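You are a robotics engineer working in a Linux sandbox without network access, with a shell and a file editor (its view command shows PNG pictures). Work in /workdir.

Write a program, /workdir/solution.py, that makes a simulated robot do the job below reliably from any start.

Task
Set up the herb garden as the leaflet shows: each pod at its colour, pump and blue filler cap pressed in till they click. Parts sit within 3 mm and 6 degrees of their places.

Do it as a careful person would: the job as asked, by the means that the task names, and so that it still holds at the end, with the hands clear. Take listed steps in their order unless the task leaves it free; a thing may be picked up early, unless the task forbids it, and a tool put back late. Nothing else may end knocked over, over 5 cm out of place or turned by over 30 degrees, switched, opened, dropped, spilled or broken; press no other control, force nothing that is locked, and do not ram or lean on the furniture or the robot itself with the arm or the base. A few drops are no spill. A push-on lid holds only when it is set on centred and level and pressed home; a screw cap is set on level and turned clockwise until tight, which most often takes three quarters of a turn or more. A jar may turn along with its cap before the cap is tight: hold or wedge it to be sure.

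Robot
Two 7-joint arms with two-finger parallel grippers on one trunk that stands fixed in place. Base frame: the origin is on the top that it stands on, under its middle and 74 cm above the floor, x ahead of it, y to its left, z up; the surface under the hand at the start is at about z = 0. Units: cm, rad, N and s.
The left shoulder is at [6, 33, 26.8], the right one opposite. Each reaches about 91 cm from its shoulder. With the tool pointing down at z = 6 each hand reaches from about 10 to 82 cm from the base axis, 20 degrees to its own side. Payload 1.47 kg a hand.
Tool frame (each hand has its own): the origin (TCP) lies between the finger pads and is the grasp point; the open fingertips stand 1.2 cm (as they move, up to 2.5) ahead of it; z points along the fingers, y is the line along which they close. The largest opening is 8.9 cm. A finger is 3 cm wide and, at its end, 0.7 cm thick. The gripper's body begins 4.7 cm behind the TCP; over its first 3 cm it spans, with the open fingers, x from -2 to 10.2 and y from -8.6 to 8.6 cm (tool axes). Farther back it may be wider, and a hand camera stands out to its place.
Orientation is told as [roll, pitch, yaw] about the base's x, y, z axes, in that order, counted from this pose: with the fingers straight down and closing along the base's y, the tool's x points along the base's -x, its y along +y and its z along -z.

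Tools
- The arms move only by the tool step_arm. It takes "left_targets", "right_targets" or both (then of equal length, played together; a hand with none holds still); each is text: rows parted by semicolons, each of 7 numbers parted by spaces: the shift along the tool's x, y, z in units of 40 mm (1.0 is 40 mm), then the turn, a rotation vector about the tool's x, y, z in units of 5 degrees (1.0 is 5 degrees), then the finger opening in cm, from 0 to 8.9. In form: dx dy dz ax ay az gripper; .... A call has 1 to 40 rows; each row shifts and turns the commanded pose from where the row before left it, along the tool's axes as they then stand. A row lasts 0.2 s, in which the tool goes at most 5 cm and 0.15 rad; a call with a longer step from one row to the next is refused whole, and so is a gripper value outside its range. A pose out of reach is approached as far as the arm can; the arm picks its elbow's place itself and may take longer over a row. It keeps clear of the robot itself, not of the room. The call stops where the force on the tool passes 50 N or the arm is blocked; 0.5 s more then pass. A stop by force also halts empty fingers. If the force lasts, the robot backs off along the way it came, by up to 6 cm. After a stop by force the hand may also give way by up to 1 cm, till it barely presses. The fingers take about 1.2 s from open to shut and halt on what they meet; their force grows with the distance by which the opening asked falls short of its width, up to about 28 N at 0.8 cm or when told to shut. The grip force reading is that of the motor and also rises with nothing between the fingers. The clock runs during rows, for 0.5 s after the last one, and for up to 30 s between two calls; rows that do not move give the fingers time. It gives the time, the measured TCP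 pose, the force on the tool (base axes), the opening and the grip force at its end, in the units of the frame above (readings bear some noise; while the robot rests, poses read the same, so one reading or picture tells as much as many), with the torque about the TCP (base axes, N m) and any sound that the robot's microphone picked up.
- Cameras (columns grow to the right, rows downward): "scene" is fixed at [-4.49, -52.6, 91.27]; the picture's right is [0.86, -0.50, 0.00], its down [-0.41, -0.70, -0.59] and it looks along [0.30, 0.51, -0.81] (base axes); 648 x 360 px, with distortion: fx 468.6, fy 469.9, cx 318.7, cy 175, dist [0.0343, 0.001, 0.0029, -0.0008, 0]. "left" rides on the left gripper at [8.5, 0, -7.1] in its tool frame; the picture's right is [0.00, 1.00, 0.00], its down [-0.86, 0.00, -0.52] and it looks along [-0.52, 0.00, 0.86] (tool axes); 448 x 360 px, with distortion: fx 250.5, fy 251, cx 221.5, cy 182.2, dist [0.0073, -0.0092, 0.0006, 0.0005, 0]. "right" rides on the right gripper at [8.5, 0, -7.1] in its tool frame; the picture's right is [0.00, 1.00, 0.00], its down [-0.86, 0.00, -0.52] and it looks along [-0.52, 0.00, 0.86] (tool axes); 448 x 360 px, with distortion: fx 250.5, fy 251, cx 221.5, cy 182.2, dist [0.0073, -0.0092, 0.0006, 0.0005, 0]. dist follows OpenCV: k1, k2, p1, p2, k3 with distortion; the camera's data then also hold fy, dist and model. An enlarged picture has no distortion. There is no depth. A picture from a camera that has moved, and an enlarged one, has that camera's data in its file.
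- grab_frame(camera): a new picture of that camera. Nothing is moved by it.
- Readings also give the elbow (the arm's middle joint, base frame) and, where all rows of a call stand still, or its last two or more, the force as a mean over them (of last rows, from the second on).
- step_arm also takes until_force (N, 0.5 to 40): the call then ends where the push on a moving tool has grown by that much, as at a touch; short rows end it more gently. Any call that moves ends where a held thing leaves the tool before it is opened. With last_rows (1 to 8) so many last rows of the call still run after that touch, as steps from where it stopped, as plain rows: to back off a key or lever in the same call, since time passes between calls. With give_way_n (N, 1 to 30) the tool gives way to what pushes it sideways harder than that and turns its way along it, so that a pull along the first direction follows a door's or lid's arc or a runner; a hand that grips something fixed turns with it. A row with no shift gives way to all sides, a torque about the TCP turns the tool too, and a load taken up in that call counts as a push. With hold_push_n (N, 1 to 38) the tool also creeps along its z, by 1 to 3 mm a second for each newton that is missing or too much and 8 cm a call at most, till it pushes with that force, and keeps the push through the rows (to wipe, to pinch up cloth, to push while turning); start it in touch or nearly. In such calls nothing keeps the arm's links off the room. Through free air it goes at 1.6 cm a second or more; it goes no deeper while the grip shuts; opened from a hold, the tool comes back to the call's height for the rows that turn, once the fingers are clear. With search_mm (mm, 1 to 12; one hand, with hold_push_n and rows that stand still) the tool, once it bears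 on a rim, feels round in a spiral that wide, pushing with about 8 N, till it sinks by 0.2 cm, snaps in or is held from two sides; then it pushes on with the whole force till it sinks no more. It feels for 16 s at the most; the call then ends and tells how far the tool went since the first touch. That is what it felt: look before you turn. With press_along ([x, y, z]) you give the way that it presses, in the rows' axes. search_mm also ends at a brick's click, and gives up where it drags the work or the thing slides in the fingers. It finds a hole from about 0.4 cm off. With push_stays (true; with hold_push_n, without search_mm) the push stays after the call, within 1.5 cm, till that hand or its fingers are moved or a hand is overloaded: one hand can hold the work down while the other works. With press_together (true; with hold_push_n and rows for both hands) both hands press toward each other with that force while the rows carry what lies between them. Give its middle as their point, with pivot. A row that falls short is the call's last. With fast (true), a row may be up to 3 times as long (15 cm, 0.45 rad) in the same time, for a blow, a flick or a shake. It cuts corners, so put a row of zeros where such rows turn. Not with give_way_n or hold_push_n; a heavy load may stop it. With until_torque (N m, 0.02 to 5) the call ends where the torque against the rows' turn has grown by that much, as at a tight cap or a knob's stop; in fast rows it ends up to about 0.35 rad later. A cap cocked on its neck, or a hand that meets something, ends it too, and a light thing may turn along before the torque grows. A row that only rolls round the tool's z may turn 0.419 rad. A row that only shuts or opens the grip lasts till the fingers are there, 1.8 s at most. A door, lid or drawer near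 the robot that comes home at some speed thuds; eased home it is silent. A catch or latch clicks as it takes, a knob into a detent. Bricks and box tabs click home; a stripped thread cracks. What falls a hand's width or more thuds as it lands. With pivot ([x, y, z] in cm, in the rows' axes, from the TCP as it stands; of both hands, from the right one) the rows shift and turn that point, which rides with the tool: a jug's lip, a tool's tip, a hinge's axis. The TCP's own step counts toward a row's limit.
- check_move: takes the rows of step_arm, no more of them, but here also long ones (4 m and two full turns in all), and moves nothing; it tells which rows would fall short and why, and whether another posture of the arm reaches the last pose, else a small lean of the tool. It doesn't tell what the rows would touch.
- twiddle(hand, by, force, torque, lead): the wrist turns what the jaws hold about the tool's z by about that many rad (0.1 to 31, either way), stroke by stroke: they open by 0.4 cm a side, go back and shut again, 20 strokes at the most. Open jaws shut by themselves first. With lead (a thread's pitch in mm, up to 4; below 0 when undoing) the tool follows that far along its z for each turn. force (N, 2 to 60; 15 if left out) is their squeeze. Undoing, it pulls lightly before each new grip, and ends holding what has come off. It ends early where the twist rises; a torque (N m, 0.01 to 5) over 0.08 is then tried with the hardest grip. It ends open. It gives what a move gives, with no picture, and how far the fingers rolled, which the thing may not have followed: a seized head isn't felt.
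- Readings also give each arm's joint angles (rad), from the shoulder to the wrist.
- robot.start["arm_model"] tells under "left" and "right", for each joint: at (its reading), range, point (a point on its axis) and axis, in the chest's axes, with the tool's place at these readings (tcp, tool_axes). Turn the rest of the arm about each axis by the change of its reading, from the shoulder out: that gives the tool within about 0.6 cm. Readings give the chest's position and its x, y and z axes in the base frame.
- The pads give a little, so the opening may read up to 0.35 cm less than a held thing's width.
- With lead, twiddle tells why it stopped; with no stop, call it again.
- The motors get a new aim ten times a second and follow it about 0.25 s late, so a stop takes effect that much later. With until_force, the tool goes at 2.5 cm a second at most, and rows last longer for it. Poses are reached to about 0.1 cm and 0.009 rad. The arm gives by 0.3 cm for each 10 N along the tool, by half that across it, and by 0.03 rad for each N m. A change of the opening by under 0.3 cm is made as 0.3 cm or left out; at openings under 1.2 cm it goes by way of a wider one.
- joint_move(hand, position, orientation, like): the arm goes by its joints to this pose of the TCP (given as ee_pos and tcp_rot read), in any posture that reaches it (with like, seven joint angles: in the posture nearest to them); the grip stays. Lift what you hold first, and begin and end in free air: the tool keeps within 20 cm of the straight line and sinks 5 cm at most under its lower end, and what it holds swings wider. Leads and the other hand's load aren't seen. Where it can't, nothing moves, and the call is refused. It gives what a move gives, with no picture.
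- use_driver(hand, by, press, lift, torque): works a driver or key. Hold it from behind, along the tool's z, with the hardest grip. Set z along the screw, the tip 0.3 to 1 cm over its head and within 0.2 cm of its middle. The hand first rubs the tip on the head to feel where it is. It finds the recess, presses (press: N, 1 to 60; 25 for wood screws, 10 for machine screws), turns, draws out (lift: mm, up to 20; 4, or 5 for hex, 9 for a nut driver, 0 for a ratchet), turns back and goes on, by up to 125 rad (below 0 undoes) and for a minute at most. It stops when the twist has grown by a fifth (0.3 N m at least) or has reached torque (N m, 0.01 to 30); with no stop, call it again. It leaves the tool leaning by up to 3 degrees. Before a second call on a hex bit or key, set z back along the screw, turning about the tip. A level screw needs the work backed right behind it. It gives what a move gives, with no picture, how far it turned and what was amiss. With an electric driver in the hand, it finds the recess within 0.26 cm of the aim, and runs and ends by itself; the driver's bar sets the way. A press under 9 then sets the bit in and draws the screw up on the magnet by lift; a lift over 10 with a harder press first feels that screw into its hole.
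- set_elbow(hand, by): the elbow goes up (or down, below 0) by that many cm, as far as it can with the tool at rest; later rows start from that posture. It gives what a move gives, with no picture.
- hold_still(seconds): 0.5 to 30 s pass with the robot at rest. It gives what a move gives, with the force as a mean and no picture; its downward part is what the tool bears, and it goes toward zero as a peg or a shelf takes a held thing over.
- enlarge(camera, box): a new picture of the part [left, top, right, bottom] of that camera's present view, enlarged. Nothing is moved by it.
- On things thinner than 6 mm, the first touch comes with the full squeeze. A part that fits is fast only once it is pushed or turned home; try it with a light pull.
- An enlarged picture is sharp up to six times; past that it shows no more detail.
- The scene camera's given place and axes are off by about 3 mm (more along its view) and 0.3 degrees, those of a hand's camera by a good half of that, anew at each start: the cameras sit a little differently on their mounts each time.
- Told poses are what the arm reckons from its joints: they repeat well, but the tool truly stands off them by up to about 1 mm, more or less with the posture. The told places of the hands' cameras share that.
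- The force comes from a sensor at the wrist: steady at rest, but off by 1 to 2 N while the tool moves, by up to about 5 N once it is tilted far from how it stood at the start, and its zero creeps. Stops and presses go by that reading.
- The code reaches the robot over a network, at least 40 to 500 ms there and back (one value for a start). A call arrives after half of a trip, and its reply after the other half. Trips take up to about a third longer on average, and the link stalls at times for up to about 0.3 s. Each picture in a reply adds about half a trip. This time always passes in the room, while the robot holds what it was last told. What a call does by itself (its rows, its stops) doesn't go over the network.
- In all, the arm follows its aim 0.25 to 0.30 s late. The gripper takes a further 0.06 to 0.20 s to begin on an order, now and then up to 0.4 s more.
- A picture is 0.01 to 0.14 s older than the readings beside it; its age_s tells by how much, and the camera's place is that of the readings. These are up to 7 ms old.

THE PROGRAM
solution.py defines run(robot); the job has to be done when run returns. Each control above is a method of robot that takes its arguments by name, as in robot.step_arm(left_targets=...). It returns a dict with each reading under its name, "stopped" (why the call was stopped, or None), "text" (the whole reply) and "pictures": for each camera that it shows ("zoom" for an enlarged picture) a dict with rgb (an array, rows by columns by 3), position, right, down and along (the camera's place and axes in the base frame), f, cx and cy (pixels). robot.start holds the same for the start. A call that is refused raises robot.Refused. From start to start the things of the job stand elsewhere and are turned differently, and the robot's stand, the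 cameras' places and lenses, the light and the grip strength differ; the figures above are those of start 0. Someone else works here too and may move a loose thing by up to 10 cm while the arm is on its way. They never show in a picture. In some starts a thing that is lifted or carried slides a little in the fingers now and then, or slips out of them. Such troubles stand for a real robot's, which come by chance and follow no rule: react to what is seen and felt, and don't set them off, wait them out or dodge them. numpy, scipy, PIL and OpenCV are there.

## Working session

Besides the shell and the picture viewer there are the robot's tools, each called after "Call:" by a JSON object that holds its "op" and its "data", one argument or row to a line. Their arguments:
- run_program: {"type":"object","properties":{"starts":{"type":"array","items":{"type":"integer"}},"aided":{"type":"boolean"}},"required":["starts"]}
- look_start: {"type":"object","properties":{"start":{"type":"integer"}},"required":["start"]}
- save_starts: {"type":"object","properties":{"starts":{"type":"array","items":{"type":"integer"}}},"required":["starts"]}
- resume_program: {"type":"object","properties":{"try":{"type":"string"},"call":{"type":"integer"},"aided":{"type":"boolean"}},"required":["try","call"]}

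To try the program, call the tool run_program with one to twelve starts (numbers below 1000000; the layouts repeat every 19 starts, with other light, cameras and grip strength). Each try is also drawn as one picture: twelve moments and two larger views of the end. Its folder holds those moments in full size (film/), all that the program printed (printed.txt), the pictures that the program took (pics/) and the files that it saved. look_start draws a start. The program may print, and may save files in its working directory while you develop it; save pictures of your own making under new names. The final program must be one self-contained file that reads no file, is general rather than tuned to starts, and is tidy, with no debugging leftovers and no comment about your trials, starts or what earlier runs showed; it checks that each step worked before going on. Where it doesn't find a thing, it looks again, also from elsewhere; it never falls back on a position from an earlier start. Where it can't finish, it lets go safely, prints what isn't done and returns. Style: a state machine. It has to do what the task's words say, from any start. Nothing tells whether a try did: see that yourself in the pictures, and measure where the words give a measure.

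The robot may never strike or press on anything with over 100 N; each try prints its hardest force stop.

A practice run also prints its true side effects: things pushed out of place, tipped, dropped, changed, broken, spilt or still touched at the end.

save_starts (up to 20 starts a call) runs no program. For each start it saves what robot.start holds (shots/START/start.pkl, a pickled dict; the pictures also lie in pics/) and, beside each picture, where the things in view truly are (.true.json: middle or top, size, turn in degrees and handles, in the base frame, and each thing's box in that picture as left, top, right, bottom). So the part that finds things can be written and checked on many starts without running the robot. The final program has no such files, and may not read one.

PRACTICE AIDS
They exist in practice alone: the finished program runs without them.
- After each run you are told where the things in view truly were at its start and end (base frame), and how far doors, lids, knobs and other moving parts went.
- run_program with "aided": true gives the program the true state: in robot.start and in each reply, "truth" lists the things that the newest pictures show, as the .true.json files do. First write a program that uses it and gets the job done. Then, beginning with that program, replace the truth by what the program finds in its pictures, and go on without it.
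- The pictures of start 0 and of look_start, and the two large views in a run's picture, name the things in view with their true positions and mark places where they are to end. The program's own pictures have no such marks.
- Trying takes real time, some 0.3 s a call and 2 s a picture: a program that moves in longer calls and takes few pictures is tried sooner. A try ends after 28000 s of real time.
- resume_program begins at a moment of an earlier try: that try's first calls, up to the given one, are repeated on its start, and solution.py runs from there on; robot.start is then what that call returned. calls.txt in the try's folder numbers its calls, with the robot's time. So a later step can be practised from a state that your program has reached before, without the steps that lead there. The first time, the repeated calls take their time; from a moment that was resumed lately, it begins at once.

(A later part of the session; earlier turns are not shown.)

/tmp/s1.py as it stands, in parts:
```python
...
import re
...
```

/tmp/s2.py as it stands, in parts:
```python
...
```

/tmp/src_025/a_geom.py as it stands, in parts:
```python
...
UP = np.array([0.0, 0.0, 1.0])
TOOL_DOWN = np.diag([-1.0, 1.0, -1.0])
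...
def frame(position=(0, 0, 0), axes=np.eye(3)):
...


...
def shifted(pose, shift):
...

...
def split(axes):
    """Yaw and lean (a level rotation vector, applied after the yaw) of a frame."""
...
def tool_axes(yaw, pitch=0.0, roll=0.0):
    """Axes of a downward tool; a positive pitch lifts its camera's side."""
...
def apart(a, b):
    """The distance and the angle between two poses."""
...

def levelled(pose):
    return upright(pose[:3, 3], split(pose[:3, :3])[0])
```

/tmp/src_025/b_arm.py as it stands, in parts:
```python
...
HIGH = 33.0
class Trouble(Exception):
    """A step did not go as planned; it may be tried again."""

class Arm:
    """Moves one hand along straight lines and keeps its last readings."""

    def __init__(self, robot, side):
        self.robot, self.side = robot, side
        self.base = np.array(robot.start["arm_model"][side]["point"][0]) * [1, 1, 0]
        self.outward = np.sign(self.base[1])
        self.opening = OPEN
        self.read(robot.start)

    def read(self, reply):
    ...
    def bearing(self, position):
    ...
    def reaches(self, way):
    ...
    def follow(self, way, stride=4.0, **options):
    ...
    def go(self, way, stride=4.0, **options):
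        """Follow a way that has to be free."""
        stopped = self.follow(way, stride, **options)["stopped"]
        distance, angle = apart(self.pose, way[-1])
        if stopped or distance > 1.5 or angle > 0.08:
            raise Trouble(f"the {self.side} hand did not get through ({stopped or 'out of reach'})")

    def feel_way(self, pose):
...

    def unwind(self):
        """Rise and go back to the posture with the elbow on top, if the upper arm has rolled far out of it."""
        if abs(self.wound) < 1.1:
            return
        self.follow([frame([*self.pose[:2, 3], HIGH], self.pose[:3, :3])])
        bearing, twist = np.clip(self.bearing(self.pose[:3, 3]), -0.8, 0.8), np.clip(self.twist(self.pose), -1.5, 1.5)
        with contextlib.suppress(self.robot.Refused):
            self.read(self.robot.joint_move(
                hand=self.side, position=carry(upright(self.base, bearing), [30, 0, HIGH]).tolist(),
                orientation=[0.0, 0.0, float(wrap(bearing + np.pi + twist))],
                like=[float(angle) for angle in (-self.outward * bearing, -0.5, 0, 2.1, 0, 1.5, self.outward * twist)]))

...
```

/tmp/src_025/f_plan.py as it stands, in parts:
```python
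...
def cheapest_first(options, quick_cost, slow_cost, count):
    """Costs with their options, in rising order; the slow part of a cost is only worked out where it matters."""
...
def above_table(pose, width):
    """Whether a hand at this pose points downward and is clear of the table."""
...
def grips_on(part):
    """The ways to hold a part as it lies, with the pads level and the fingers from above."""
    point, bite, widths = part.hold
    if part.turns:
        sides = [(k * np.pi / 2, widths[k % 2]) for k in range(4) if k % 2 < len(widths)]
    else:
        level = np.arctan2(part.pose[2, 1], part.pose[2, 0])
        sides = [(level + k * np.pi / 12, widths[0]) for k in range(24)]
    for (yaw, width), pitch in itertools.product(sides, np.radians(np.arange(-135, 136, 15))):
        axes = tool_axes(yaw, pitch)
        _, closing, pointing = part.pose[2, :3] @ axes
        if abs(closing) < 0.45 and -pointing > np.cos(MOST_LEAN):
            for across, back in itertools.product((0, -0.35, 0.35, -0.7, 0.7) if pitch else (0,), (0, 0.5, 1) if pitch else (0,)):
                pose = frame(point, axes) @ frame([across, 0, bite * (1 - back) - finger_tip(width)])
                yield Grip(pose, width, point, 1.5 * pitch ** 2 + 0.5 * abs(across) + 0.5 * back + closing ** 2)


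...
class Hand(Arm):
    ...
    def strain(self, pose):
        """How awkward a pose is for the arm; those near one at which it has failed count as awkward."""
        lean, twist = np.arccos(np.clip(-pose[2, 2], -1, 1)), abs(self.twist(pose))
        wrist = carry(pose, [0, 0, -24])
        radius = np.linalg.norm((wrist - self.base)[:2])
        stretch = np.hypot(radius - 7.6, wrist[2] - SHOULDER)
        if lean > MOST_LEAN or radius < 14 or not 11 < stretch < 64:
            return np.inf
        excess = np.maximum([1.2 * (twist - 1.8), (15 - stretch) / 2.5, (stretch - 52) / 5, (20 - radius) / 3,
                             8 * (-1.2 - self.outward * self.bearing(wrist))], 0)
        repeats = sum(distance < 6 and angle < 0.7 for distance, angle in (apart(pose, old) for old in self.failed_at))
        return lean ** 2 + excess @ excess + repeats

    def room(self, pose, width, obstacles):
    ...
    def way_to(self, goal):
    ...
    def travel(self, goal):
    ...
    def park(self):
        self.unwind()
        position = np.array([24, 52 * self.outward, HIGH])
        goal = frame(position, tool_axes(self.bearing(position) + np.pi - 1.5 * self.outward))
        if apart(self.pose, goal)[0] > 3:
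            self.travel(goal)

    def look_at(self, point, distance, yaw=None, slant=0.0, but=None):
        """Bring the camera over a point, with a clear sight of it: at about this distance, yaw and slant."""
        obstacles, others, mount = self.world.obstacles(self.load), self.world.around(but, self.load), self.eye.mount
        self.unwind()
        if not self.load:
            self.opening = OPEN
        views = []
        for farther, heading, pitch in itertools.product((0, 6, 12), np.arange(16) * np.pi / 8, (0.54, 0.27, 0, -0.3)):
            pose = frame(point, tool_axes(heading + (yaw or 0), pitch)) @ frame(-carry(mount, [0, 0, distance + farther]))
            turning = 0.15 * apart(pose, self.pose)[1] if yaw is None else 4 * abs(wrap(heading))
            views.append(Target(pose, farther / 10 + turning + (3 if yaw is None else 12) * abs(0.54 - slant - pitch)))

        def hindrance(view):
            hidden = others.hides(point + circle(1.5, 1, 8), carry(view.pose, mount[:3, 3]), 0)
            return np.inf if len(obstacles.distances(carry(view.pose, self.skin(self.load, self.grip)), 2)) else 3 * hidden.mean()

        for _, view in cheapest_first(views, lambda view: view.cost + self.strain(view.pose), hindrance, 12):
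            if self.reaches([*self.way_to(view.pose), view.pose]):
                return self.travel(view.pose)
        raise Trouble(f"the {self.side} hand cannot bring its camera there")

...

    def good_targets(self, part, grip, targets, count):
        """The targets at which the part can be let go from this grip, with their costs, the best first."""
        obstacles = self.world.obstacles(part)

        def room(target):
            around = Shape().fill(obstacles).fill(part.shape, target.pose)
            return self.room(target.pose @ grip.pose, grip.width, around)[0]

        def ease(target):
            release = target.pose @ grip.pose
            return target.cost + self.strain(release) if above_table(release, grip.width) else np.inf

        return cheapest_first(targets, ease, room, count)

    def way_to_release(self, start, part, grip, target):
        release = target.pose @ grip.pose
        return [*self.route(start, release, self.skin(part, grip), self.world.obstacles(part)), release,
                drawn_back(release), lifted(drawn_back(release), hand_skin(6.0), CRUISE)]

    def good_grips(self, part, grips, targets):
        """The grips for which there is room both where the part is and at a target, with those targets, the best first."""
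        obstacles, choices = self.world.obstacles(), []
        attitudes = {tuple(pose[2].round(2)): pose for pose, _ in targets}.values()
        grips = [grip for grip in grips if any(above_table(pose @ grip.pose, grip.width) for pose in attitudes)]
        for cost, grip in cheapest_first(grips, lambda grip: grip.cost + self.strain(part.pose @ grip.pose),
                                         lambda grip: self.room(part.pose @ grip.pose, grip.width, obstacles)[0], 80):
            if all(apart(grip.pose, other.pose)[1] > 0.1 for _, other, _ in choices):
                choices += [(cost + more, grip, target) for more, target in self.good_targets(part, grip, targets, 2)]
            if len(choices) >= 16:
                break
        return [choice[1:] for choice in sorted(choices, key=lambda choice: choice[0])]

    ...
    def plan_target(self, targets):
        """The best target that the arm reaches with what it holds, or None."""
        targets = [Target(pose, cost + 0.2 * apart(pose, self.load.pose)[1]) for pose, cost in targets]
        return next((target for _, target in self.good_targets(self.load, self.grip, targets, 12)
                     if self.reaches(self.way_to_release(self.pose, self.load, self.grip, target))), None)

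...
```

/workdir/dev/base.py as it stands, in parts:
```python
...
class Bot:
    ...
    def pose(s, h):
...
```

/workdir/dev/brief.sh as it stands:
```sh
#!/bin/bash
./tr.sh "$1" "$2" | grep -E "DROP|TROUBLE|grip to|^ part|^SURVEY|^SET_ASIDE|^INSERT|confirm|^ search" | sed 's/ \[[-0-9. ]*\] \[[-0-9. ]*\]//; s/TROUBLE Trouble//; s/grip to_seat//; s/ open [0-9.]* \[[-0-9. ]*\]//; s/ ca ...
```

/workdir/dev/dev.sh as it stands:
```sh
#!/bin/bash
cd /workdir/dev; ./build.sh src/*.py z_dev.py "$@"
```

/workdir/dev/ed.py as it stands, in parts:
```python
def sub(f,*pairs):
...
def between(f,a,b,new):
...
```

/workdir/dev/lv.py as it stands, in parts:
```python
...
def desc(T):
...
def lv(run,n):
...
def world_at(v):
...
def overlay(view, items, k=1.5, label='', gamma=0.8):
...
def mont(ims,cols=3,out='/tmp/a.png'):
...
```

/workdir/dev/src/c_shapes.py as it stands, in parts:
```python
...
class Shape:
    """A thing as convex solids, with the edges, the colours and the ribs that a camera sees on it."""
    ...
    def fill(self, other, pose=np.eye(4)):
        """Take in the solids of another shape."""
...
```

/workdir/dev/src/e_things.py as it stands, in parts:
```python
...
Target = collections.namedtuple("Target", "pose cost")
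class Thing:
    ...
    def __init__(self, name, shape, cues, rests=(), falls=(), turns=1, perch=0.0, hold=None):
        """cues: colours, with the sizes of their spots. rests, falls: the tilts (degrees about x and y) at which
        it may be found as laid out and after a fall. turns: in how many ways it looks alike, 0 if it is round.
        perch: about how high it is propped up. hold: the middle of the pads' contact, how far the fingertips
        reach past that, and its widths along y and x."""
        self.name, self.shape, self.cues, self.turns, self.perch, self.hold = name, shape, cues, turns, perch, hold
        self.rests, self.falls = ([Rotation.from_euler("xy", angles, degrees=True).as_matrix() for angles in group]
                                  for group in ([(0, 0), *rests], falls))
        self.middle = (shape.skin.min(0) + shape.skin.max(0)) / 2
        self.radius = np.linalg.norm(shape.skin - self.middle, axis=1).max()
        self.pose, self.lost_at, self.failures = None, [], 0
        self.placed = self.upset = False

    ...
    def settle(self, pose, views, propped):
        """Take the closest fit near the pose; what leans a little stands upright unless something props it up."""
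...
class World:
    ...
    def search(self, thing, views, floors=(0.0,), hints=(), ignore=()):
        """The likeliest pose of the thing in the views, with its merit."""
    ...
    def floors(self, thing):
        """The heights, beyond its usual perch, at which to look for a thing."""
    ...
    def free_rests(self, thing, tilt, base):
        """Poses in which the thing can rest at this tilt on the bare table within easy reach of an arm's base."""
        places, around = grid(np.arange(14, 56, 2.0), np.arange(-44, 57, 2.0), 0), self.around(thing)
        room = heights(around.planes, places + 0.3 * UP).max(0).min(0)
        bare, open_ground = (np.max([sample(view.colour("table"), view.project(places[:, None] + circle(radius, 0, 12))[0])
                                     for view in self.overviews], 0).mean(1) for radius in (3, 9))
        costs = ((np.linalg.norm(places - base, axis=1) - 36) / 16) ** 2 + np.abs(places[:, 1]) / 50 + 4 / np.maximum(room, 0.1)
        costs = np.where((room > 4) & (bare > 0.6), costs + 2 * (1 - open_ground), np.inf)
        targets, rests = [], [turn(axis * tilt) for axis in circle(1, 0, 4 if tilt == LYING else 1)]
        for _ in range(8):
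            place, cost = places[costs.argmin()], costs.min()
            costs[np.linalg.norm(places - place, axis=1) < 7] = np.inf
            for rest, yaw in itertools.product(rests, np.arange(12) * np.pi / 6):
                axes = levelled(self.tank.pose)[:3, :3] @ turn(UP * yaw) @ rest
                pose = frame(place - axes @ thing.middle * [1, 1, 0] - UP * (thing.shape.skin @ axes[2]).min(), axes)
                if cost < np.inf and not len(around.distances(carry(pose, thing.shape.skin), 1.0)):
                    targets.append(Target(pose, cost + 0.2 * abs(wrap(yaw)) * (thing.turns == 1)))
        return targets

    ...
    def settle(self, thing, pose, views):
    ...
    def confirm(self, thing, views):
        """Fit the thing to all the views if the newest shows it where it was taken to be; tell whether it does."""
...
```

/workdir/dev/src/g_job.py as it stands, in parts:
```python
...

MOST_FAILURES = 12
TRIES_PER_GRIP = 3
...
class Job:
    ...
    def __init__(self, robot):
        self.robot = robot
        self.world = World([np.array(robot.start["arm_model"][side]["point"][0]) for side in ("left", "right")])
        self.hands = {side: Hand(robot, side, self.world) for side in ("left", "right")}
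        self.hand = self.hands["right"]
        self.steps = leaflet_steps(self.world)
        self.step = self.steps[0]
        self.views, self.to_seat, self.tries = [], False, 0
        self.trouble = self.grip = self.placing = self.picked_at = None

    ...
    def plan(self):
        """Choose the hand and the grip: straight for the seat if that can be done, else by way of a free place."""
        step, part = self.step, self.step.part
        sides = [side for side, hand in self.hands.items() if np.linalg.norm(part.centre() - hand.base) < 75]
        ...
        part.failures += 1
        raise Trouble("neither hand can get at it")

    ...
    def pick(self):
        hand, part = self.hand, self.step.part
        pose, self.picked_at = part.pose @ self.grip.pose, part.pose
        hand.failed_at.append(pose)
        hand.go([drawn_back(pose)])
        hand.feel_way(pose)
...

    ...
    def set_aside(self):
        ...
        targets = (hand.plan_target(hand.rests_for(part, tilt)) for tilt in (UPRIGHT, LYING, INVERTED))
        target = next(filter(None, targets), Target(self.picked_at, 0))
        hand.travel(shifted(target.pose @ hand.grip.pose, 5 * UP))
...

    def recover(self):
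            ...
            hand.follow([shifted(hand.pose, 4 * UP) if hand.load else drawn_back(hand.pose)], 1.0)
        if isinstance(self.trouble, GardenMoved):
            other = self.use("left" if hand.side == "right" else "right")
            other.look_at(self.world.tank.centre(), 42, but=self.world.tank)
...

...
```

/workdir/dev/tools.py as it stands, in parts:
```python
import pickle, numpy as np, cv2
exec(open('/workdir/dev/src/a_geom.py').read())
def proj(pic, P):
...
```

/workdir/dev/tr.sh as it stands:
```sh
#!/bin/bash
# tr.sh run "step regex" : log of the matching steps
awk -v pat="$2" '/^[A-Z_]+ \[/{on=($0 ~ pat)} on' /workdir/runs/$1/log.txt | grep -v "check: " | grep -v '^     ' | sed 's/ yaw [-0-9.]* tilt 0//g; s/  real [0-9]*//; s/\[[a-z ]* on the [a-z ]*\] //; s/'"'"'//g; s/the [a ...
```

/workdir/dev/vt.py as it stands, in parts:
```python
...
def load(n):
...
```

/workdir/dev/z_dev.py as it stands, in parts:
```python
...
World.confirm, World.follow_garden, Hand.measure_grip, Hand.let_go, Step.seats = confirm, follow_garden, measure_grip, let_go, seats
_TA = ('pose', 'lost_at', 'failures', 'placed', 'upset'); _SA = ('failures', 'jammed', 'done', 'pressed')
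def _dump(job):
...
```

```bash
cd /workdir/dev; export OMP_NUM_THREADS=1; (timeout 560 python /tmp/s1.py "022* 023* 024*" > /tmp/s1.out 2>&1 &) ; nohup python /tmp/s2.py "022* 023* 024*" > /tmp/s2.out 2>&1 &
cd /workdir/dev; grep -n "step_arm" ../runs/025_start57/joints.txt | awk '$1+0>0' | sed -n '/:40[0-9] /,/:487 /p' | cut -d: -f2 | tail -30;  ./tr.sh 025_start57 "cone on the red" | head -70
```

```text
428 step_arm right [ 1.02 -0.41 -0.58  2.92 -0.39  0.6   0.74] [ 29. -19.   7.] [-0.  -0.  -3.1] [  4. -41.  55.]
429 step_arm right [ 1.02 -0.41 -0.58  2.92 -0.39  0.6   0.74] [ 29. -19.   7.] [-0.  -0.  -3.1] [  4. -41.  55.]
430 step_arm right [ 1.01 -0.54 -0.55  2.9  -0.4   0.76  0.76] [ 29. -19.  10.] [-0.  -0.  -3.1] [  2. -44.  54.]
432 step_arm right [ 1.27 -0.01 -0.16  2.17  0.    0.99  1.2 ] [26.  8. 19.] [ 0.  -0.   3.1] [  8. -29.  56.]
436 step_arm right [ 1.25  0.   -0.17  2.15 -0.04  0.98  1.2 ] [28.  7. 19.] [0. 0. 3.] [  9. -28.  56.]
437 step_arm right [ 1.25  0.05 -0.17  2.2  -0.03  0.89  1.2 ] [28.  7. 16.] [0. 0. 3.] [  9. -27.  56.]
438 step_arm right [ 1.24  0.11 -0.16  2.25 -0.02  0.78  1.19] [28.  7. 12.] [0. 0. 3.] [  9. -25.  55.]
439 step_arm right [ 1.24  0.11 -0.16  2.26 -0.01  0.77  1.19] [28.  7. 12.] [0. 0. 3.] [  9. -25.  55.]
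440 step_arm right [ 1.23 -0.01 -0.14  2.17 -0.03  0.97  1.2 ] [28.  7. 19.] [0. 0. 3.] [  8. -28.  56.]
443 step_arm right [ 0.94 -0.8  -0.09  2.99 -0.56  1.28  2.32] [ 24. -28.  13.] [0.  0.5 2. ] [ -4. -47.  51.]
446 step_arm right [ 1.45 -1.09 -0.99  2.77 -0.85  1.57  0.06] [ 27. -28.  13.] [-0.  -0.3 -2.1] [  7. -58.  43.]
448 step_arm right [ 1.45 -1.09 -0.98  2.77 -0.85  1.57  0.07] [ 27. -28.  13.] [ 0.  -0.3 -2.1] [  7. -58.  43.]
449 step_arm right [ 1.41 -1.04 -1.22  2.89 -1.08  1.41  0.07] [ 26. -30.   6.] [-0.  -0.3 -2.1] [  7. -58.  43.]
450 step_arm right [ 1.41 -1.04 -1.21  2.89 -1.07  1.41  0.08] [ 26. -30.   6.] [ 0.  -0.3 -2.1] [  7. -58.  43.]
451 step_arm right [ 1.4  -1.05 -1.21  2.89 -1.07  1.41  0.07] [ 26. -30.   6.] [-0.  -0.3 -2.1] [  7. -58.  43.]
452 step_arm right [ 1.4  -1.05 -1.21  2.89 -1.07  1.41  0.07] [ 26. -30.   6.] [-0.  -0.3 -2.1] [  7. -58.  43.]
453 step_arm right [ 1.38 -1.1  -1.09  2.87 -0.97  1.5   0.04] [ 26. -30.   9.] [-0.  -0.3 -2.1] [  6. -58.  42.]
455 step_arm right [ 3.06 -0.46 -1.69  1.98 -0.44  1.4   0.22] [22.  6. 19.] [-0.  -0.3 -1.8] [ 20. -29.  53.]
464 step_arm right [ 2.99 -0.4  -1.78  1.99 -0.15  1.27  1.  ] [23.  8. 19.] [ 0.  -0.3 -2.9] [ 19. -30.  53.]
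465 step_arm right [ 3.04 -0.47 -1.84  2.05 -0.24  1.17  1.04] [23.  8. 16.] [ 0.  -0.3 -2.9] [ 21. -29.  52.]
466 step_arm right [ 3.06 -0.6  -1.85  2.09 -0.38  1.1   1.13] [23.  8. 12.] [ 0.  -0.3 -2.8] [ 24. -30.  50.]
467 step_arm right [ 3.06 -0.6  -1.85  2.09 -0.38  1.1   1.13] [23.  8. 12.] [ 0.  -0.3 -2.8] [ 24. -30.  50.]
468 step_arm right [ 3.   -0.55 -1.76  1.95 -0.31  1.28  1.08] [25.  8. 19.] [ 0.  -0.3 -2.8] [ 23. -30.  51.]
470 step_arm right [ 2.98 -0.46 -1.64  1.61 -0.2   1.66  1.07] [25.  8. 33.] [ 0.  -0.3 -2.8] [ 20. -30.  53.]
473 step_arm right [ 1.39 -0.35 -0.56  2.92  0.33  0.01 -0.7 ] [31. -4. 12.] [-0.   0.5 -2. ] [  8. -39.  56.]
476 step_arm right [0.72 0.01 0.12 2.31 0.   0.82 0.85] [35. -0. 14.] [ 0.  -0.   3.1] [ 10. -29.  56.]
479 step_arm right [ 1.37 -0.35 -0.54  2.92  0.38  0.02 -0.73] [31. -4. 12.] [-0.   0.5 -2. ] [  8. -39.  56.]
482 step_arm right [ 0.69  0.01  0.16  2.3  -0.    0.83  0.85] [35. -0. 14.] [0.  0.  3.1] [ 10. -29.  56.]
485 step_arm right [ 1.27  1.1  -0.34  0.77 -0.07  2.25 -0.75] [32.  7. 15.] [-0.5 -0.9 -1.2] [16. -6. 36.]
487 step_arm right [ 1.22  1.26 -0.34  0.44 -0.06  2.41 -0.77] [32.  8. 16.] [-0.5 -0.9 -1.2] [18. -6. 31.]
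INSPECT right call 469
 #471 joint_move [ 0.64 -0.62 0.12 2.29 0.07 1.46 0.67] None
 search v92 cone 0.45
 search v93 cone 0.46
 part [30.18 -0.26 0.83] y71.9 t85.8 TRUE d[ 0.16 0.1 -0.01] yaw 85.0 tilt 85
APPROACH right call 477
 !! TROUBLE Trouble neither hand can get at it
RECOVER right call 477
INSPECT right call 477
 search v94 cone 0.52
 search v95 cone 0.39
 part [29.97 -3.86 9.05] y175.7 t86.2 TRUE d[-2.16 -1.06 8.19] yaw 85.0 tilt 85
APPROACH right call 483
 confirm v96 cone False merit 0.14 [-0.1 -0. 0.07] [0.1 3. 0.4] TRUE d[-2.26 -1.06 8.26] yaw 85.0 tilt 85
 !! TROUBLE Trouble it is not where it was
RECOVER right call 486
 #487 t842 {} [31.95 8.48 15.73] F[ 1.3 -0.1 -0.7] gap 3.9 | {right hand out of reach, approached as far as the arm can: row 2 (row 2: the arm is stretched; short by 0.4 
SURVEY right call 487
 !! TROUBLE Trouble the right hand cannot bring its camera there
RECOVER right call 499
 #500 t845 {} [31.87 8.55 15.87] F[ 0.9 -0.2 -0.5] gap 8.9 | {right hand out of reach, approached as far as the arm can: row 1 (row 1: the arm is stretched; short by 0.9 
SURVEY right call 500
 !! TROUBLE Trouble the right hand cannot bring its camera there
RECOVER right call 512
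 #513 t848 {} [31.88 8.53 15.85] F[ 0.9 -0.4 -0.4] gap 8.9 | {right hand out of reach, approached as far as the arm can: row 1 (row 1: the arm is stretched; short by 1.0 
SURVEY right call 513
 !! TROUBLE Trouble the right hand cannot bring its camera there
RECOVER right call 525
 #526 t850 {} [31.88 8.55 15.95] F[ 0.8 -0.6 -0.4] gap 8.9 | {right hand out of reach, approached as far as the arm can: row 1 (row 1: the arm is stretched; short by 1.0 
SURVEY right call 526
 !! TROUBLE Trouble the right hand cannot bring its camera there
RECOVER right call 538
 #539 t853 {} [31.87 8.54 15.94] F[ 0.9 -0.4 -0.5] gap 8.9 | {right hand out of reach, approached as far as the arm can: row 1 (row 1: the arm is stretched; short by 1.0 
SURVEY right call 539
 !! TROUBLE Trouble the right hand cannot bring its camera there
RECOVER right call 551
 #552 t856 {} [31.84 8.59 16.04] F[ 0.8 -0.4 -0.5] gap 8.9 | {right hand out of reach, approached as far as the arm can: row 1 (row 1: the arm is stretched; short by 0.9 
SURVEY right call 552
 !! TROUBLE Trouble the right hand cannot bring its camera there
RECOVER right call 564
 #565 t858 {} [31.84 8.59 16.02] F[ 0.8 -0.4 -0.4] gap 8.9 | {right hand out of reach, approached as far as the arm can: row 1 (row 1: the arm is stretched; short by 0.9 
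SURVEY right call 565
 !! TROUBLE Trouble the right hand cannot bring its camera there
RECOVER right call 577
 #578 t861 {} [31.73 8.59 16.13] F[ 1.1 -0.3 -0.4] gap 8.9 | {right hand out of reach, approached as far as the arm can: row 1 (row 1: the arm is stretched; short by 0.9 
SURVEY right call 578
 !! TROUBLE Trouble the right hand cannot bring its camera there
RECOVER right call 590
 #591 t864 {} [31.69 8.63 16.14] F[ 1.1 -0.1 -0.4] gap 8.9 | {right hand out of reach, approached as far as the arm can: row 1 (row 1: the arm is stretched; short by 0.9 
SURVEY right call 591
 !! TROUBLE Trouble the right hand cannot bring its camera there
RECOVER right call 603
 #604 t866 {} [31.69 8.63 16.22] F[ 0.8 -0.2 -0.4] gap 8.9 | {right hand out of reach, approached as far as the arm can: row 1 (row 1: the arm is stretched; short by 1.0 
SURVEY right call 604
 !! TROUBLE Trouble the right hand cannot bring its camera there
RECOVER right call 616
 #617 t869 {} [31.68 8.63 16.22] F[ 0.9 -0.1 -0.5] gap 8.9 | {right hand out of reach, approached as far as the arm can: row 1 (row 1: the arm is stretched; short by 1.0 
FINISH right call 617
 #618 t870 {} [31.63 8.58 17.36] F[ 0.4 -0.1 -0.3] gap 8.9 | {right hand out of reach, approached as far as the arm can: row 1 (row 1: the arm is stretched; short by 2.3 
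 !! TROUBLE Trouble the right hand did not get through (out of reach)
END real 1552 calls 618
```

```bash
cd /workdir/dev; ./brief.sh 025_start60 "pump" | cut -c1-5000; cat /tmp/s1.out; ls /tmp/*.py | tr '\n' ' '
```

```text
SURVEY right 0|DROPS {pump on the tank: 0.13, deck on the tank: 0.43, green pod on the deck: 0.45, purple pod on the deck: 0.63, cone on the purple pod: 0.56}|search v3 tank 0.60|search v3 leaflet 1.44|search v3 deck 0.79|search v3 hood 0.52|search v3 lamp board 0.91|search v3 green pod 0.45|search v3 purple pod 0.41|search v3 yellow pod 0.45|search v3 red pod 0.43|search v3 pod board 1.13|search v3 cap 0.37|search v3 pump 0.45|search v3 post 0.59|search v3 cone 0.60|search v3 cone 0.57|search v3 cone 0.48|search v3 cone 0.36|search v3 dome 0.43|search v3 dome 0.41|search v3 dome 0.41|search v3 dome 0.36|search v4 pump 0.78|search v5 pump 0.61|part [28.1 50.84 1.66] y-23.8 t82.7 |confirm v6 pump True merit 0.56 |part [28.1 50.77 1.55] y-23.6 t83.0 |False pitch 75 lean 9 twist 0.42 w 4.0 cost 2.6|SET_ASIDE left 35|search v8 pump 0.64|search v9 pump 0.57|part [14.73 7.7 1.26] y150.5 t92.1 |confirm v10 pump True merit 0.66 |part [14.73 7.66 1.25] y149.8 t90.6 |False pitch 45 lean 46 twist -1.73 w 4.0 cost 1.5|SET_ASIDE left 56|search v12 pump 0.85|part [15.95 10.07 0.09] y-60.0 t0.0 |confirm v13 pump True merit 0.62 |part [15.97 10.06 -0.17] y-60.3 t0.0 |True pitch 0 lean 0 twist 1.68 w 4.0 cost 0.0|DROP pump [18.28 8.72 12.93] y-74.9 t0.3|!! TROUBLE Slipped the pump slipped out of the fingers|SURVEY left 79|search v14 pump 0.43|search v15 pump 0.58|search v16 pump 0.55|part [15.38 4.05 1.94] y-122.7 t92.9 |confirm v17 pump True merit 0.35 |part [15.38 4.05 1.93] y-122.9 t92.3 |False pitch 105 lean 13 twist 2.16 w 2.8 cost 5.3|SET_ASIDE left 98|search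 v19 pump 0.48|search v20 pump 0.60|part [18.65 9.59 2.09] y59.7 t92.8 |confirm v21 pump True merit 0.58 |part [18.62 9.54 2.2 ] y59.7 t92.9 |False pitch 60 lean 33 twist -1.69 w 2.8 cost 1.6|SET_ASIDE left 123|search v23 pump 0.48|search v24 pump 0.55|part [18.83 9.89 2.07] y61.2 t92.7 |confirm v25 pump True merit 0.56 |part [18.79 9.83 2.2 ] y61.0 t92.7 |False pitch 60 lean 33 twist -1.68 w 2.8 cost 1.6|SET_ASIDE left 149|search v27 pump 0.45|search v28 pump 0.54|part [18.84 9.9 2.13] y60.7 t92.7 |confirm v29 pump True merit 0.63 |part [18.81 9.87 2.23] y60.6 t93.1 |False pitch 60 lean 33 twist -1.70 w 2.8 cost 1.6|SET_ASIDE left 173|search v31 pump 0.43|search v32 pump 0.52|part [18.83 9.83 2.13] y61.1 t92.6 |confirm v33 pump True merit 0.55 |part [18.82 9.82 2.17] y61.1 t92.7 |False pitch 60 lean 33 twist -1.69 w 2.8 cost 1.6|SET_ASIDE left 198|search v35 pump 0.50|search v36 pump 0.57|part [18.82 9.87 2. ] y60.3 t92.7 |confirm v37 pump True merit 0.43 |part [18.79 9.82 2.11] y59.8 t92.8 |False pitch 60 lean 33 twist -1.71 w 2.8 cost 1.6|SET_ASIDE left 223|search v39 pump 0.41|search v40 pump 0.55|part [18.91 9.8 2.07] y60.8 t92.7 |confirm v41 pump True merit 0.54 |part [18.88 9.76 2.19] y60.7 t92.8 |False pitch 60 lean 33 twist -1.69 w 2.8 cost 1.6|SET_ASIDE left 248|search v43 pump 0.43|search v44 pump 0.55|part [18.95 10.15 2.12] y61.0 t92.7 |confirm v45 pump True merit 0.51 |part [18.93 10.12 2.2 ] y60.8 t92.8 |False pitch 60 lean 33 twist -1.70 w 2.8 cost 1.6|SET_ASIDE left 272|search v47 pump 0.47|search v48 pump 0.56|part [18.96 9.81 2.1 ] y61.3 t92.8 |confirm v49 pump True merit 0.48 |part [18.94 9.78 2.18] y61.1 t92.8 |False pitch 60 lean 33 twist -1.68 w 2.8 cost 1.6|SET_ASIDE left 298|
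/tmp/c1.py /tmp/c2.py /tmp/c3.py /tmp/c4.py /tmp/c5.py /tmp/cal.py /tmp/d1.py /tmp/d2.py /tmp/d3.py /tmp/e.py /tmp/e1.py /tmp/e2.py /tmp/e3.py /tmp/e4.py /tmp/f1.py /tmp/f2.py /tmp/f3.py /tmp/f4.py /tmp/f5.py /tmp/g1.py /tmp/h.py /tmp/l1.py /tmp/l2.py /tmp/l3.py /tmp/l4.py /tmp/l5.py /tmp/m1.py /tmp/mem.py /tmp/o1.py /tmp/o2.py /tmp/o3.py /tmp/p1.py /tmp/p2.py /tmp/p3.py /tmp/r1.py /tmp/s1.py /tmp/s2.py /tmp/s3.py /tmp/t1.py /tmp/t2.py /tmp/t3.py /tmp/t4.py /tmp/t5.py /tmp/t6.py /tmp/v1.py /tmp/w1.py /tmp/z_stop.py 
```

```bash
cd /workdir/dev; cat > /tmp/e.py <<'EOF'
exec(open('/workdir/dev/ed.py').read())
sub('b_arm.py',
'''class Arm:
''','''class Stuck(Trouble):
    """The arm cannot get there from the posture it is in."""


class Arm:
''',
'''        if stopped or distance > 1.5 or angle > 0.08:
            raise Trouble(f"the {self.side} hand did not get through ({stopped or 'out of reach'})")
''','''        if stopped:
            raise Trouble(f"the {self.side} hand did not get through ({stopped})")
        if distance > 1.5 or angle > 0.08:
            raise Stuck(f"the {self.side} hand fell short")
''',
'''    def unwind(self):
        """Rise and go back to the posture with the elbow on top, if the upper arm has rolled far out of it."""
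        if abs(self.wound) < 1.1:
            return
        self.follow([frame([*self.pose[:2, 3], HIGH], self.pose[:3, :3])])
''','''    def unwind(self, anyway=False):
        """Rise and go back to the posture with the elbow on top, if the upper arm has rolled far out of it."""
        if abs(self.wound) < 1.1 and not anyway:
            return
        clear, (yaw, _) = shifted(self.pose, UP * max(HIGH / 2 - self.pose[2, 3], 0)), split(self.pose[:3, :3] @ TOOL_DOWN)
        self.follow([clear, frame([*self.pose[:2, 3], HIGH], tool_axes(yaw) if anyway else self.pose[:3, :3])])
''')
between('f_plan.py','    def good_targets(','    def way_to_release(','''    def good_targets(self, part, grip, targets):
        """The targets at which the part can be let go from this grip, with their costs: the best first, no two alike."""
        obstacles, given = self.world.obstacles(part), []

        def room(target):
            around = Shape().fill(obstacles).fill(part.shape, target.pose)
            return self.room(target.pose @ grip.pose, grip.width, around)[0]

        def ease(target):
            release, turning = target.pose @ grip.pose, 0.2 * apart(target.pose, part.pose)[1]
            return target.cost + turning + self.strain(release) if above_table(release, grip.width) else np.inf

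        for cost, target in cheapest_first(targets, ease, room, 60):
            if not count_near(target.pose, given, 3, 0.2):
                given.append(target.pose)
                yield cost, target

''')
sub('f_plan.py',
'''        repeats = sum(distance < 6 and angle < 0.7 for distance, angle in (apart(pose, old) for old in self.failed_at))
        return lean ** 2 + excess @ excess + repeats
''','''        return lean ** 2 + excess @ excess + count_near(pose, self.failed_at, 6, 0.7)
''',
'''                choices += [(cost + more, grip, target) for more, target in self.good_targets(part, grip, targets, 2)]
            if len(choices) >= 16:
''','''                choices += [(cost + more + rank / 2, grip, target)
                            for rank, (more, target) in zip(range(5), self.good_targets(part, grip, targets))]
            if len(choices) >= 40:
''',
'''        targets = [Target(pose, cost + 0.2 * apart(pose, self.load.pose)[1]) for pose, cost in targets]
        return next((target for _, target in self.good_targets(self.load, self.grip, targets, 12)
''','''        return next((target for _, target in itertools.islice(self.good_targets(self.load, self.grip, targets), 24)
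''',
'''        self.unwind()
        position = np.array([24, 52 * self.outward, HIGH])
        goal = frame(position, tool_axes(self.bearing(position) + np.pi - 1.5 * self.outward))
        if apart(self.pose, goal)[0] > 3:
            self.travel(goal)
''','''        position = np.array([24, 52 * self.outward, HIGH])
        goal = frame(position, tool_axes(self.bearing(position) + np.pi - 1.5 * self.outward))
        if apart(self.pose, goal)[0] > 3:
            self.unwind(anyway=not self.reaches([*self.way_to(goal), goal]))
            self.travel(goal)
''',
'''        raise Trouble(f"the {self.side} hand cannot bring its camera there")''','''        raise Stuck(f"the {self.side} hand cannot bring its camera there")''',
'''        if abs(closing) < 0.45 and -pointing''','''        if abs(closing) < (0.75 if part.radius > 10 else 0.45) and -pointing''')
sub('a_geom.py','''def levelled(pose):''','''def count_near(pose, others, distance, angle):
    return sum(np.less(apart(pose, other), (distance, angle)).all() for other in others)


def levelled(pose):''')
sub('e_things.py','''        self.pose, self.lost_at, self.failures = None, [], 0
''','''        self.pose, self.picked_at, self.lost_at, self.failures = None, [], [], 0
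''',
'''        costs = np.where((room > 4) & (bare > 0.6), costs + 2 * (1 - open_ground), np.inf)
''','''        tried = sum(np.linalg.norm(places - pose[:3, 3], axis=1) < 8 for pose in thing.picked_at[:-1])
        costs = np.where((room > 4) & (bare > 0.6), costs + 2 * (1 - open_ground) + tried, np.inf)
''')
sub('g_job.py','MOST_FAILURES = 12','MOST_FAILURES = 16',
'self.trouble = self.grip = self.placing = self.picked_at = None','self.trouble = self.grip = self.placing = None',
'''        pose, self.picked_at = part.pose @ self.grip.pose, part.pose
        hand.failed_at.append(pose)
''','''        pose = part.pose @ self.grip.pose
        part.picked_at.append(part.pose)
        hand.failed_at.append(pose)
''',
'Target(self.picked_at, 0)','Target(part.picked_at[-1], 0)',
'raise Trouble("neither hand can get at it")','raise Stuck("neither hand can get at it")',
'''        if isinstance(self.trouble, GardenMoved):
''','''        if isinstance(self.trouble, Stuck):
            hand.unwind(anyway=True)
        if isinstance(self.trouble, GardenMoved):
''')
sub('z_dev.py',"_TA = ('pose', 'lost_at',","_TA = ('pose', 'picked_at', 'lost_at',")
EOF
python /tmp/e.py; ./build.sh; cat /tmp/s1.out /tmp/s2.out; ls ../runs/025_start57/job_4*; cat /tmp/t3.py; OMP_NUM_THREADS=1 python /tmp/t3.py "[('025_start57',(92,93))]"
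```

```text
1858 ../solution.py
22 43 47 cone True True 1.13 [0.82 0.63] t9 t0
22 43 62 dome True True 0.84 [0.58 0.7 ] t0 t16
22 43 63 dome True True 0.83 [0.67 0.63] t11 t15
../runs/025_start57/job_408.pkl
../runs/025_start57/job_414.pkl
../runs/025_start57/job_420.pkl
../runs/025_start57/job_441.pkl
../runs/025_start57/job_469.pkl
../runs/025_start57/job_477.pkl
../runs/025_start57/job_487.pkl
exec(open('/workdir/dev/lv.py').read())
ims=[]
for run,ns in eval(sys.argv[1]):
  for n in ns:
    v=lv(run,n); W,p=world_at(v); W.block([v],p)
    ims.append(overlay(v,[(p.shape,p.pose)] if len(sys.argv)<3 else [],400/v.size[0],run[-2:]+' '+str(n)+' '+p.name))
mont(ims,4)
```

View /tmp/a.png

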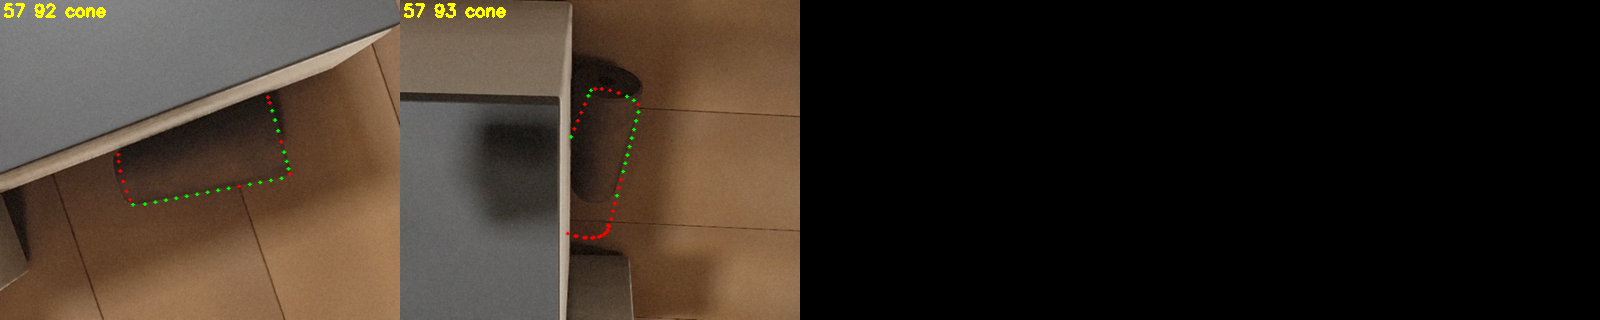

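```bash
sleep 500; cat /tmp/s1.out /tmp/s2.out; pgrep -fa "/tmp/s[12].py"
```

```text
022_start43 14 pump e0.73 0.30 1.22 [ 0.05 -0.06  0.2 ] t6
022_start43 100 hood e0.57 0.39 0.83 [-0.02 -0.47 -0.33] t1
022_start49 106 hood e0.55 0.42 0.87 [ 0.05 -0.46 -0.21] t3
023_start48 64 dome e0.74 0.49 0.85 [-0.02 -0.04 -0.21] t1
023_start51 96 hood e0.61 0.51 0.66 [ 0.03 -0.31 -0.4 ] t3
023_start52 81 dome e0.68 0.55 0.86 [ 0.02 -0.09 -0.35] t3
023_start53 9 pump e0.55 0.42 0.83 [ 0.   -0.11  0.12] t6
023_start53 76 dome e0.66 0.53 0.77 [ 0.07  0.04 -0.31] t1
023_start53 94 hood e0.63 0.48 0.86 [ 0.02 -0.36 -0.35] t3
024_start50 13 pump e0.75 0.27 0.99 [-0.01 -0.05  0.12] t1
024_start50 65 dome e0.62 0.45 0.88 [-0.    0.01 -0.24] t7
024_start50 84 dome e0.54 0.42 0.87 [-0.07 -0.08 -0.23] t1
024_start50 106 hood e0.56 0.38 0.72 [-0.07 -0.31 -0.44] t2
024_start55 81 dome e0.63 0.48 0.77 [ 0.04  0.03 -0.42] t4
024_start55 102 hood e0.52 0.35 0.78 [ 0.07 -0.37 -0.42] t2
024_start56 64 dome e0.69 0.50 0.86 [-0.08  0.06 -0.35] t2
024_start56 99 hood e0.69 0.67 0.85 [-0.05 -0.35 -0.29] t3
pump 14 [0.83 0.44 0.98] [0.55 0.27 0.83]
deck 12 [0.83 0.76 1.  ] [0.75 0.62 0.99]
pod 48 [0.79 0.78 1.08] [0.68 0.64 0.97]
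cone 48 [0.92 0.85 1.41] [0.85 0.59 0.98]
dome 48 [0.7  0.55 0.96] [0.54 0.42 0.77]
cap 12 [0.85 0.85 0.97] [0.82 0.7  0.89]
post 12 [0.75 0.55 1.07] [0.64 0.38 0.96]
hood 12 [0.61 0.48 0.87] [0.52 0.35 0.66]
22 43 47 cone True True 1.13 [0.82 0.63] t9 t0
22 43 62 dome True True 0.84 [0.58 0.7 ] t0 t16
22 43 63 dome True True 0.83 [0.67 0.63] t11 t15
22 43 69 dome True True 0.78 [0.66 0.66] t12 t17
22 44 70 dome True True 0.80 [0.62 0.64] t14 t15
22 44 75 dome True False 0.80 [0.62 0.06] t0 t0
22 44 90 cap True True 1.10 [0.89 0.61] t46 t46
22 46 12 pump True False 0.57 [0.47 0.13] t97 t97
22 46 86 dome True True 0.66 [0.51 0.61] t19 t21
22 46 96 dome True True 0.71 [0.55 0.45] t11 t0
22 46 102 dome True True 0.68 [0.55 0.47] t0 t21
22 46 103 dome True True 0.63 [0.55 0.54] t19 t19
22 49 18 deck True True 0.97 [0.59 0.52] t4 t4
22 49 64 dome True True 0.76 [0.58 0.62] t0 t17
22 49 65 dome True True 0.82 [0.65 0.58] t19 t18
22 49 70 dome True True 0.84 [0.59 0.64] t0 t13
22 49 71 dome True True 0.84 [0.62 0.65] t8 t13
22 49 87 cap True True 1.16 [0.47 0.88] t91 t91
23 48 67 dome True True 0.82 [0.63 0.59] t18 t17
23 48 72 dome True True 0.87 [0.57 0.71] t7 t0
23 48 88 post True True 0.91 [0.7 0.5] t4 t4
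23 51 11 deck False True 0.90 [0.67 0.27] t0 t3
23 51 86 post True True 0.63 [0.38 0.42] t4 t0
23 52 7 pump False True 0.75 [0.57 0.51] t74 t72
23 52 14 pump True True 1.14 [0.78 0.47] t0 t0
23 52 67 dome True True 0.86 [0.6  0.56] t0 t14
23 52 68 dome True True 0.79 [0.63 0.61] t13 t13
23 53 57 dome True True 0.83 [0.62 0.59] t0 t9
23 53 63 dome True True 0.81 [0.6  0.62] t21 t22
```

```bash
cd /workdir/dev; grep -B6 -A2 "confirm v75 " ../runs/022_start44/log.txt | cut -c1-200; grep -B8 -A2 "confirm v12 " ../runs/022_start46/log.txt | cut -c1-200; cat > /tmp/q1.py <<'EOF'
exec(open('/workdir/dev/lv.py').read())
ims=[]
for run,n in eval(sys.argv[1]):
    V=[lv(run,n-1),lv(run,n)]
    for up in (False,True):
        W,p=world_at(V[0]); p.upset=up; a=p.pose
        sc,pose=W.search(p,V[:1],W.floors(p),[p.pose]); W.settle(p,pose,V[:1]); print(run,n,up,sc,desc(a),desc(pose),desc(p.pose))
        ims.append(overlay(V[0],[(p.shape,p.pose)],400/V[0].size[0],'%d %s'%(n,up)))
        rr=W.confirm(p,V); print(rr,desc(p.pose))
        ims.append(overlay(V[1],[(p.shape,p.pose)],400/V[0].size[0],'%d %s'%(n,up)))
mont(ims,4)
EOF
OMP_NUM_THREADS=1 python /tmp/q1.py "[('022_start44',75),('022_start46',12)]"
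```

```text
  seated v73 merit 0.69  TRUE d[-0.16 -0.12  0.06] yaw 179.0 tilt 0
  seats? [ 0.18 -0.06  0.  ]
INSPECT [dome on the yellow pod] right call 353  real 1153
  search v74 dome 0.79
  part [ 28.82 -27.44   0.8 ] y0.9 t0.0  TRUE d[0.12 0.16 0.  ] yaw -87.0 tilt 0
APPROACH [dome on the yellow pod] right call 356  real 1159
  confirm v75 dome True merit 0.60 [ 0.64 -0.88 -0.87] [   0.    -0.  -164.9]  TRUE d[-0.65  1.28 -0.86] yaw -86.0 tilt 0
  part [ 29.45 -28.32  -0.06] y0.9 t0.0  TRUE d[-0.65  1.28 -0.86] yaw -86.0 tilt 0
  grip to_seat True pitch 0 lean 0 twist -1.38 open 5.6 [0. 0. 2.] w 4.0 cost 0.0
  in hand v9 True merit 0.48 [-0.04  0.01  0.05] [-0.   0.1  0.5]
   #48 t118 {'until_force': 5.0} [40.11 13.03  3.39] F[-0.5 -0.1  1.2] gap 4.0 STOP | touch {}
  let go: errors [17.73 -2.01  1.65] F [-0.5 -0.1  1.2]
INSPECT [pump on the tank] left call 50  real 248
  search v10 pump 0.47
  search v11 pump 0.50
  part [40.04  9.27  1.75] y176.6 t93.1 
APPROACH [pump on the tank] left call 56  real 261
  confirm v12 pump True merit 0.61 [-0.08  0.17 -0.27] [1.7 3.2 0.2] 
  part [39.96  9.43  1.48] y-179.8 t91.5 
  grip to_seat False pitch 30 lean 62 twist -1.63 open 5.6 [-0.7   0.    2.45] w 4.0 cost 1.3
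022_start44 75 False 0.7952213881350495 [ 28.66 -27.42   0.9 ] y1.0 t2.2 [ 28.78 -27.52   0.62] y1.5 t3.1 [ 28.82 -27.43   0.76] y0.9 t0.0
False [ 28.82 -27.43   0.65] y79.9 t0.0
022_start44 75 True 0.7952213881350495 [ 28.66 -27.42   0.9 ] y1.0 t2.2 [ 28.78 -27.52   0.62] y1.5 t3.1 [ 28.82 -27.43   0.76] y0.9 t0.0
False [ 28.82 -27.43   0.65] y79.9 t0.0
022_start46 12 False 0.4035340111917786 [40.1   9.29  1.65] y174.6 t90.7 [40.03  9.31  1.69] y177.0 t93.2 [40.03  9.3   1.69] y175.7 t93.3
True [39.95  9.44  1.48] y179.4 t91.2
022_start46 12 True 0.5654953616636815 [40.1   9.29  1.65] y174.6 t90.7 [40.58  8.56  2.21] y82.9 t96.9 [40.59  8.59  2.16] y83.1 t97.0
False [40.61  8.69  1.97] y83.1 t97.0
```

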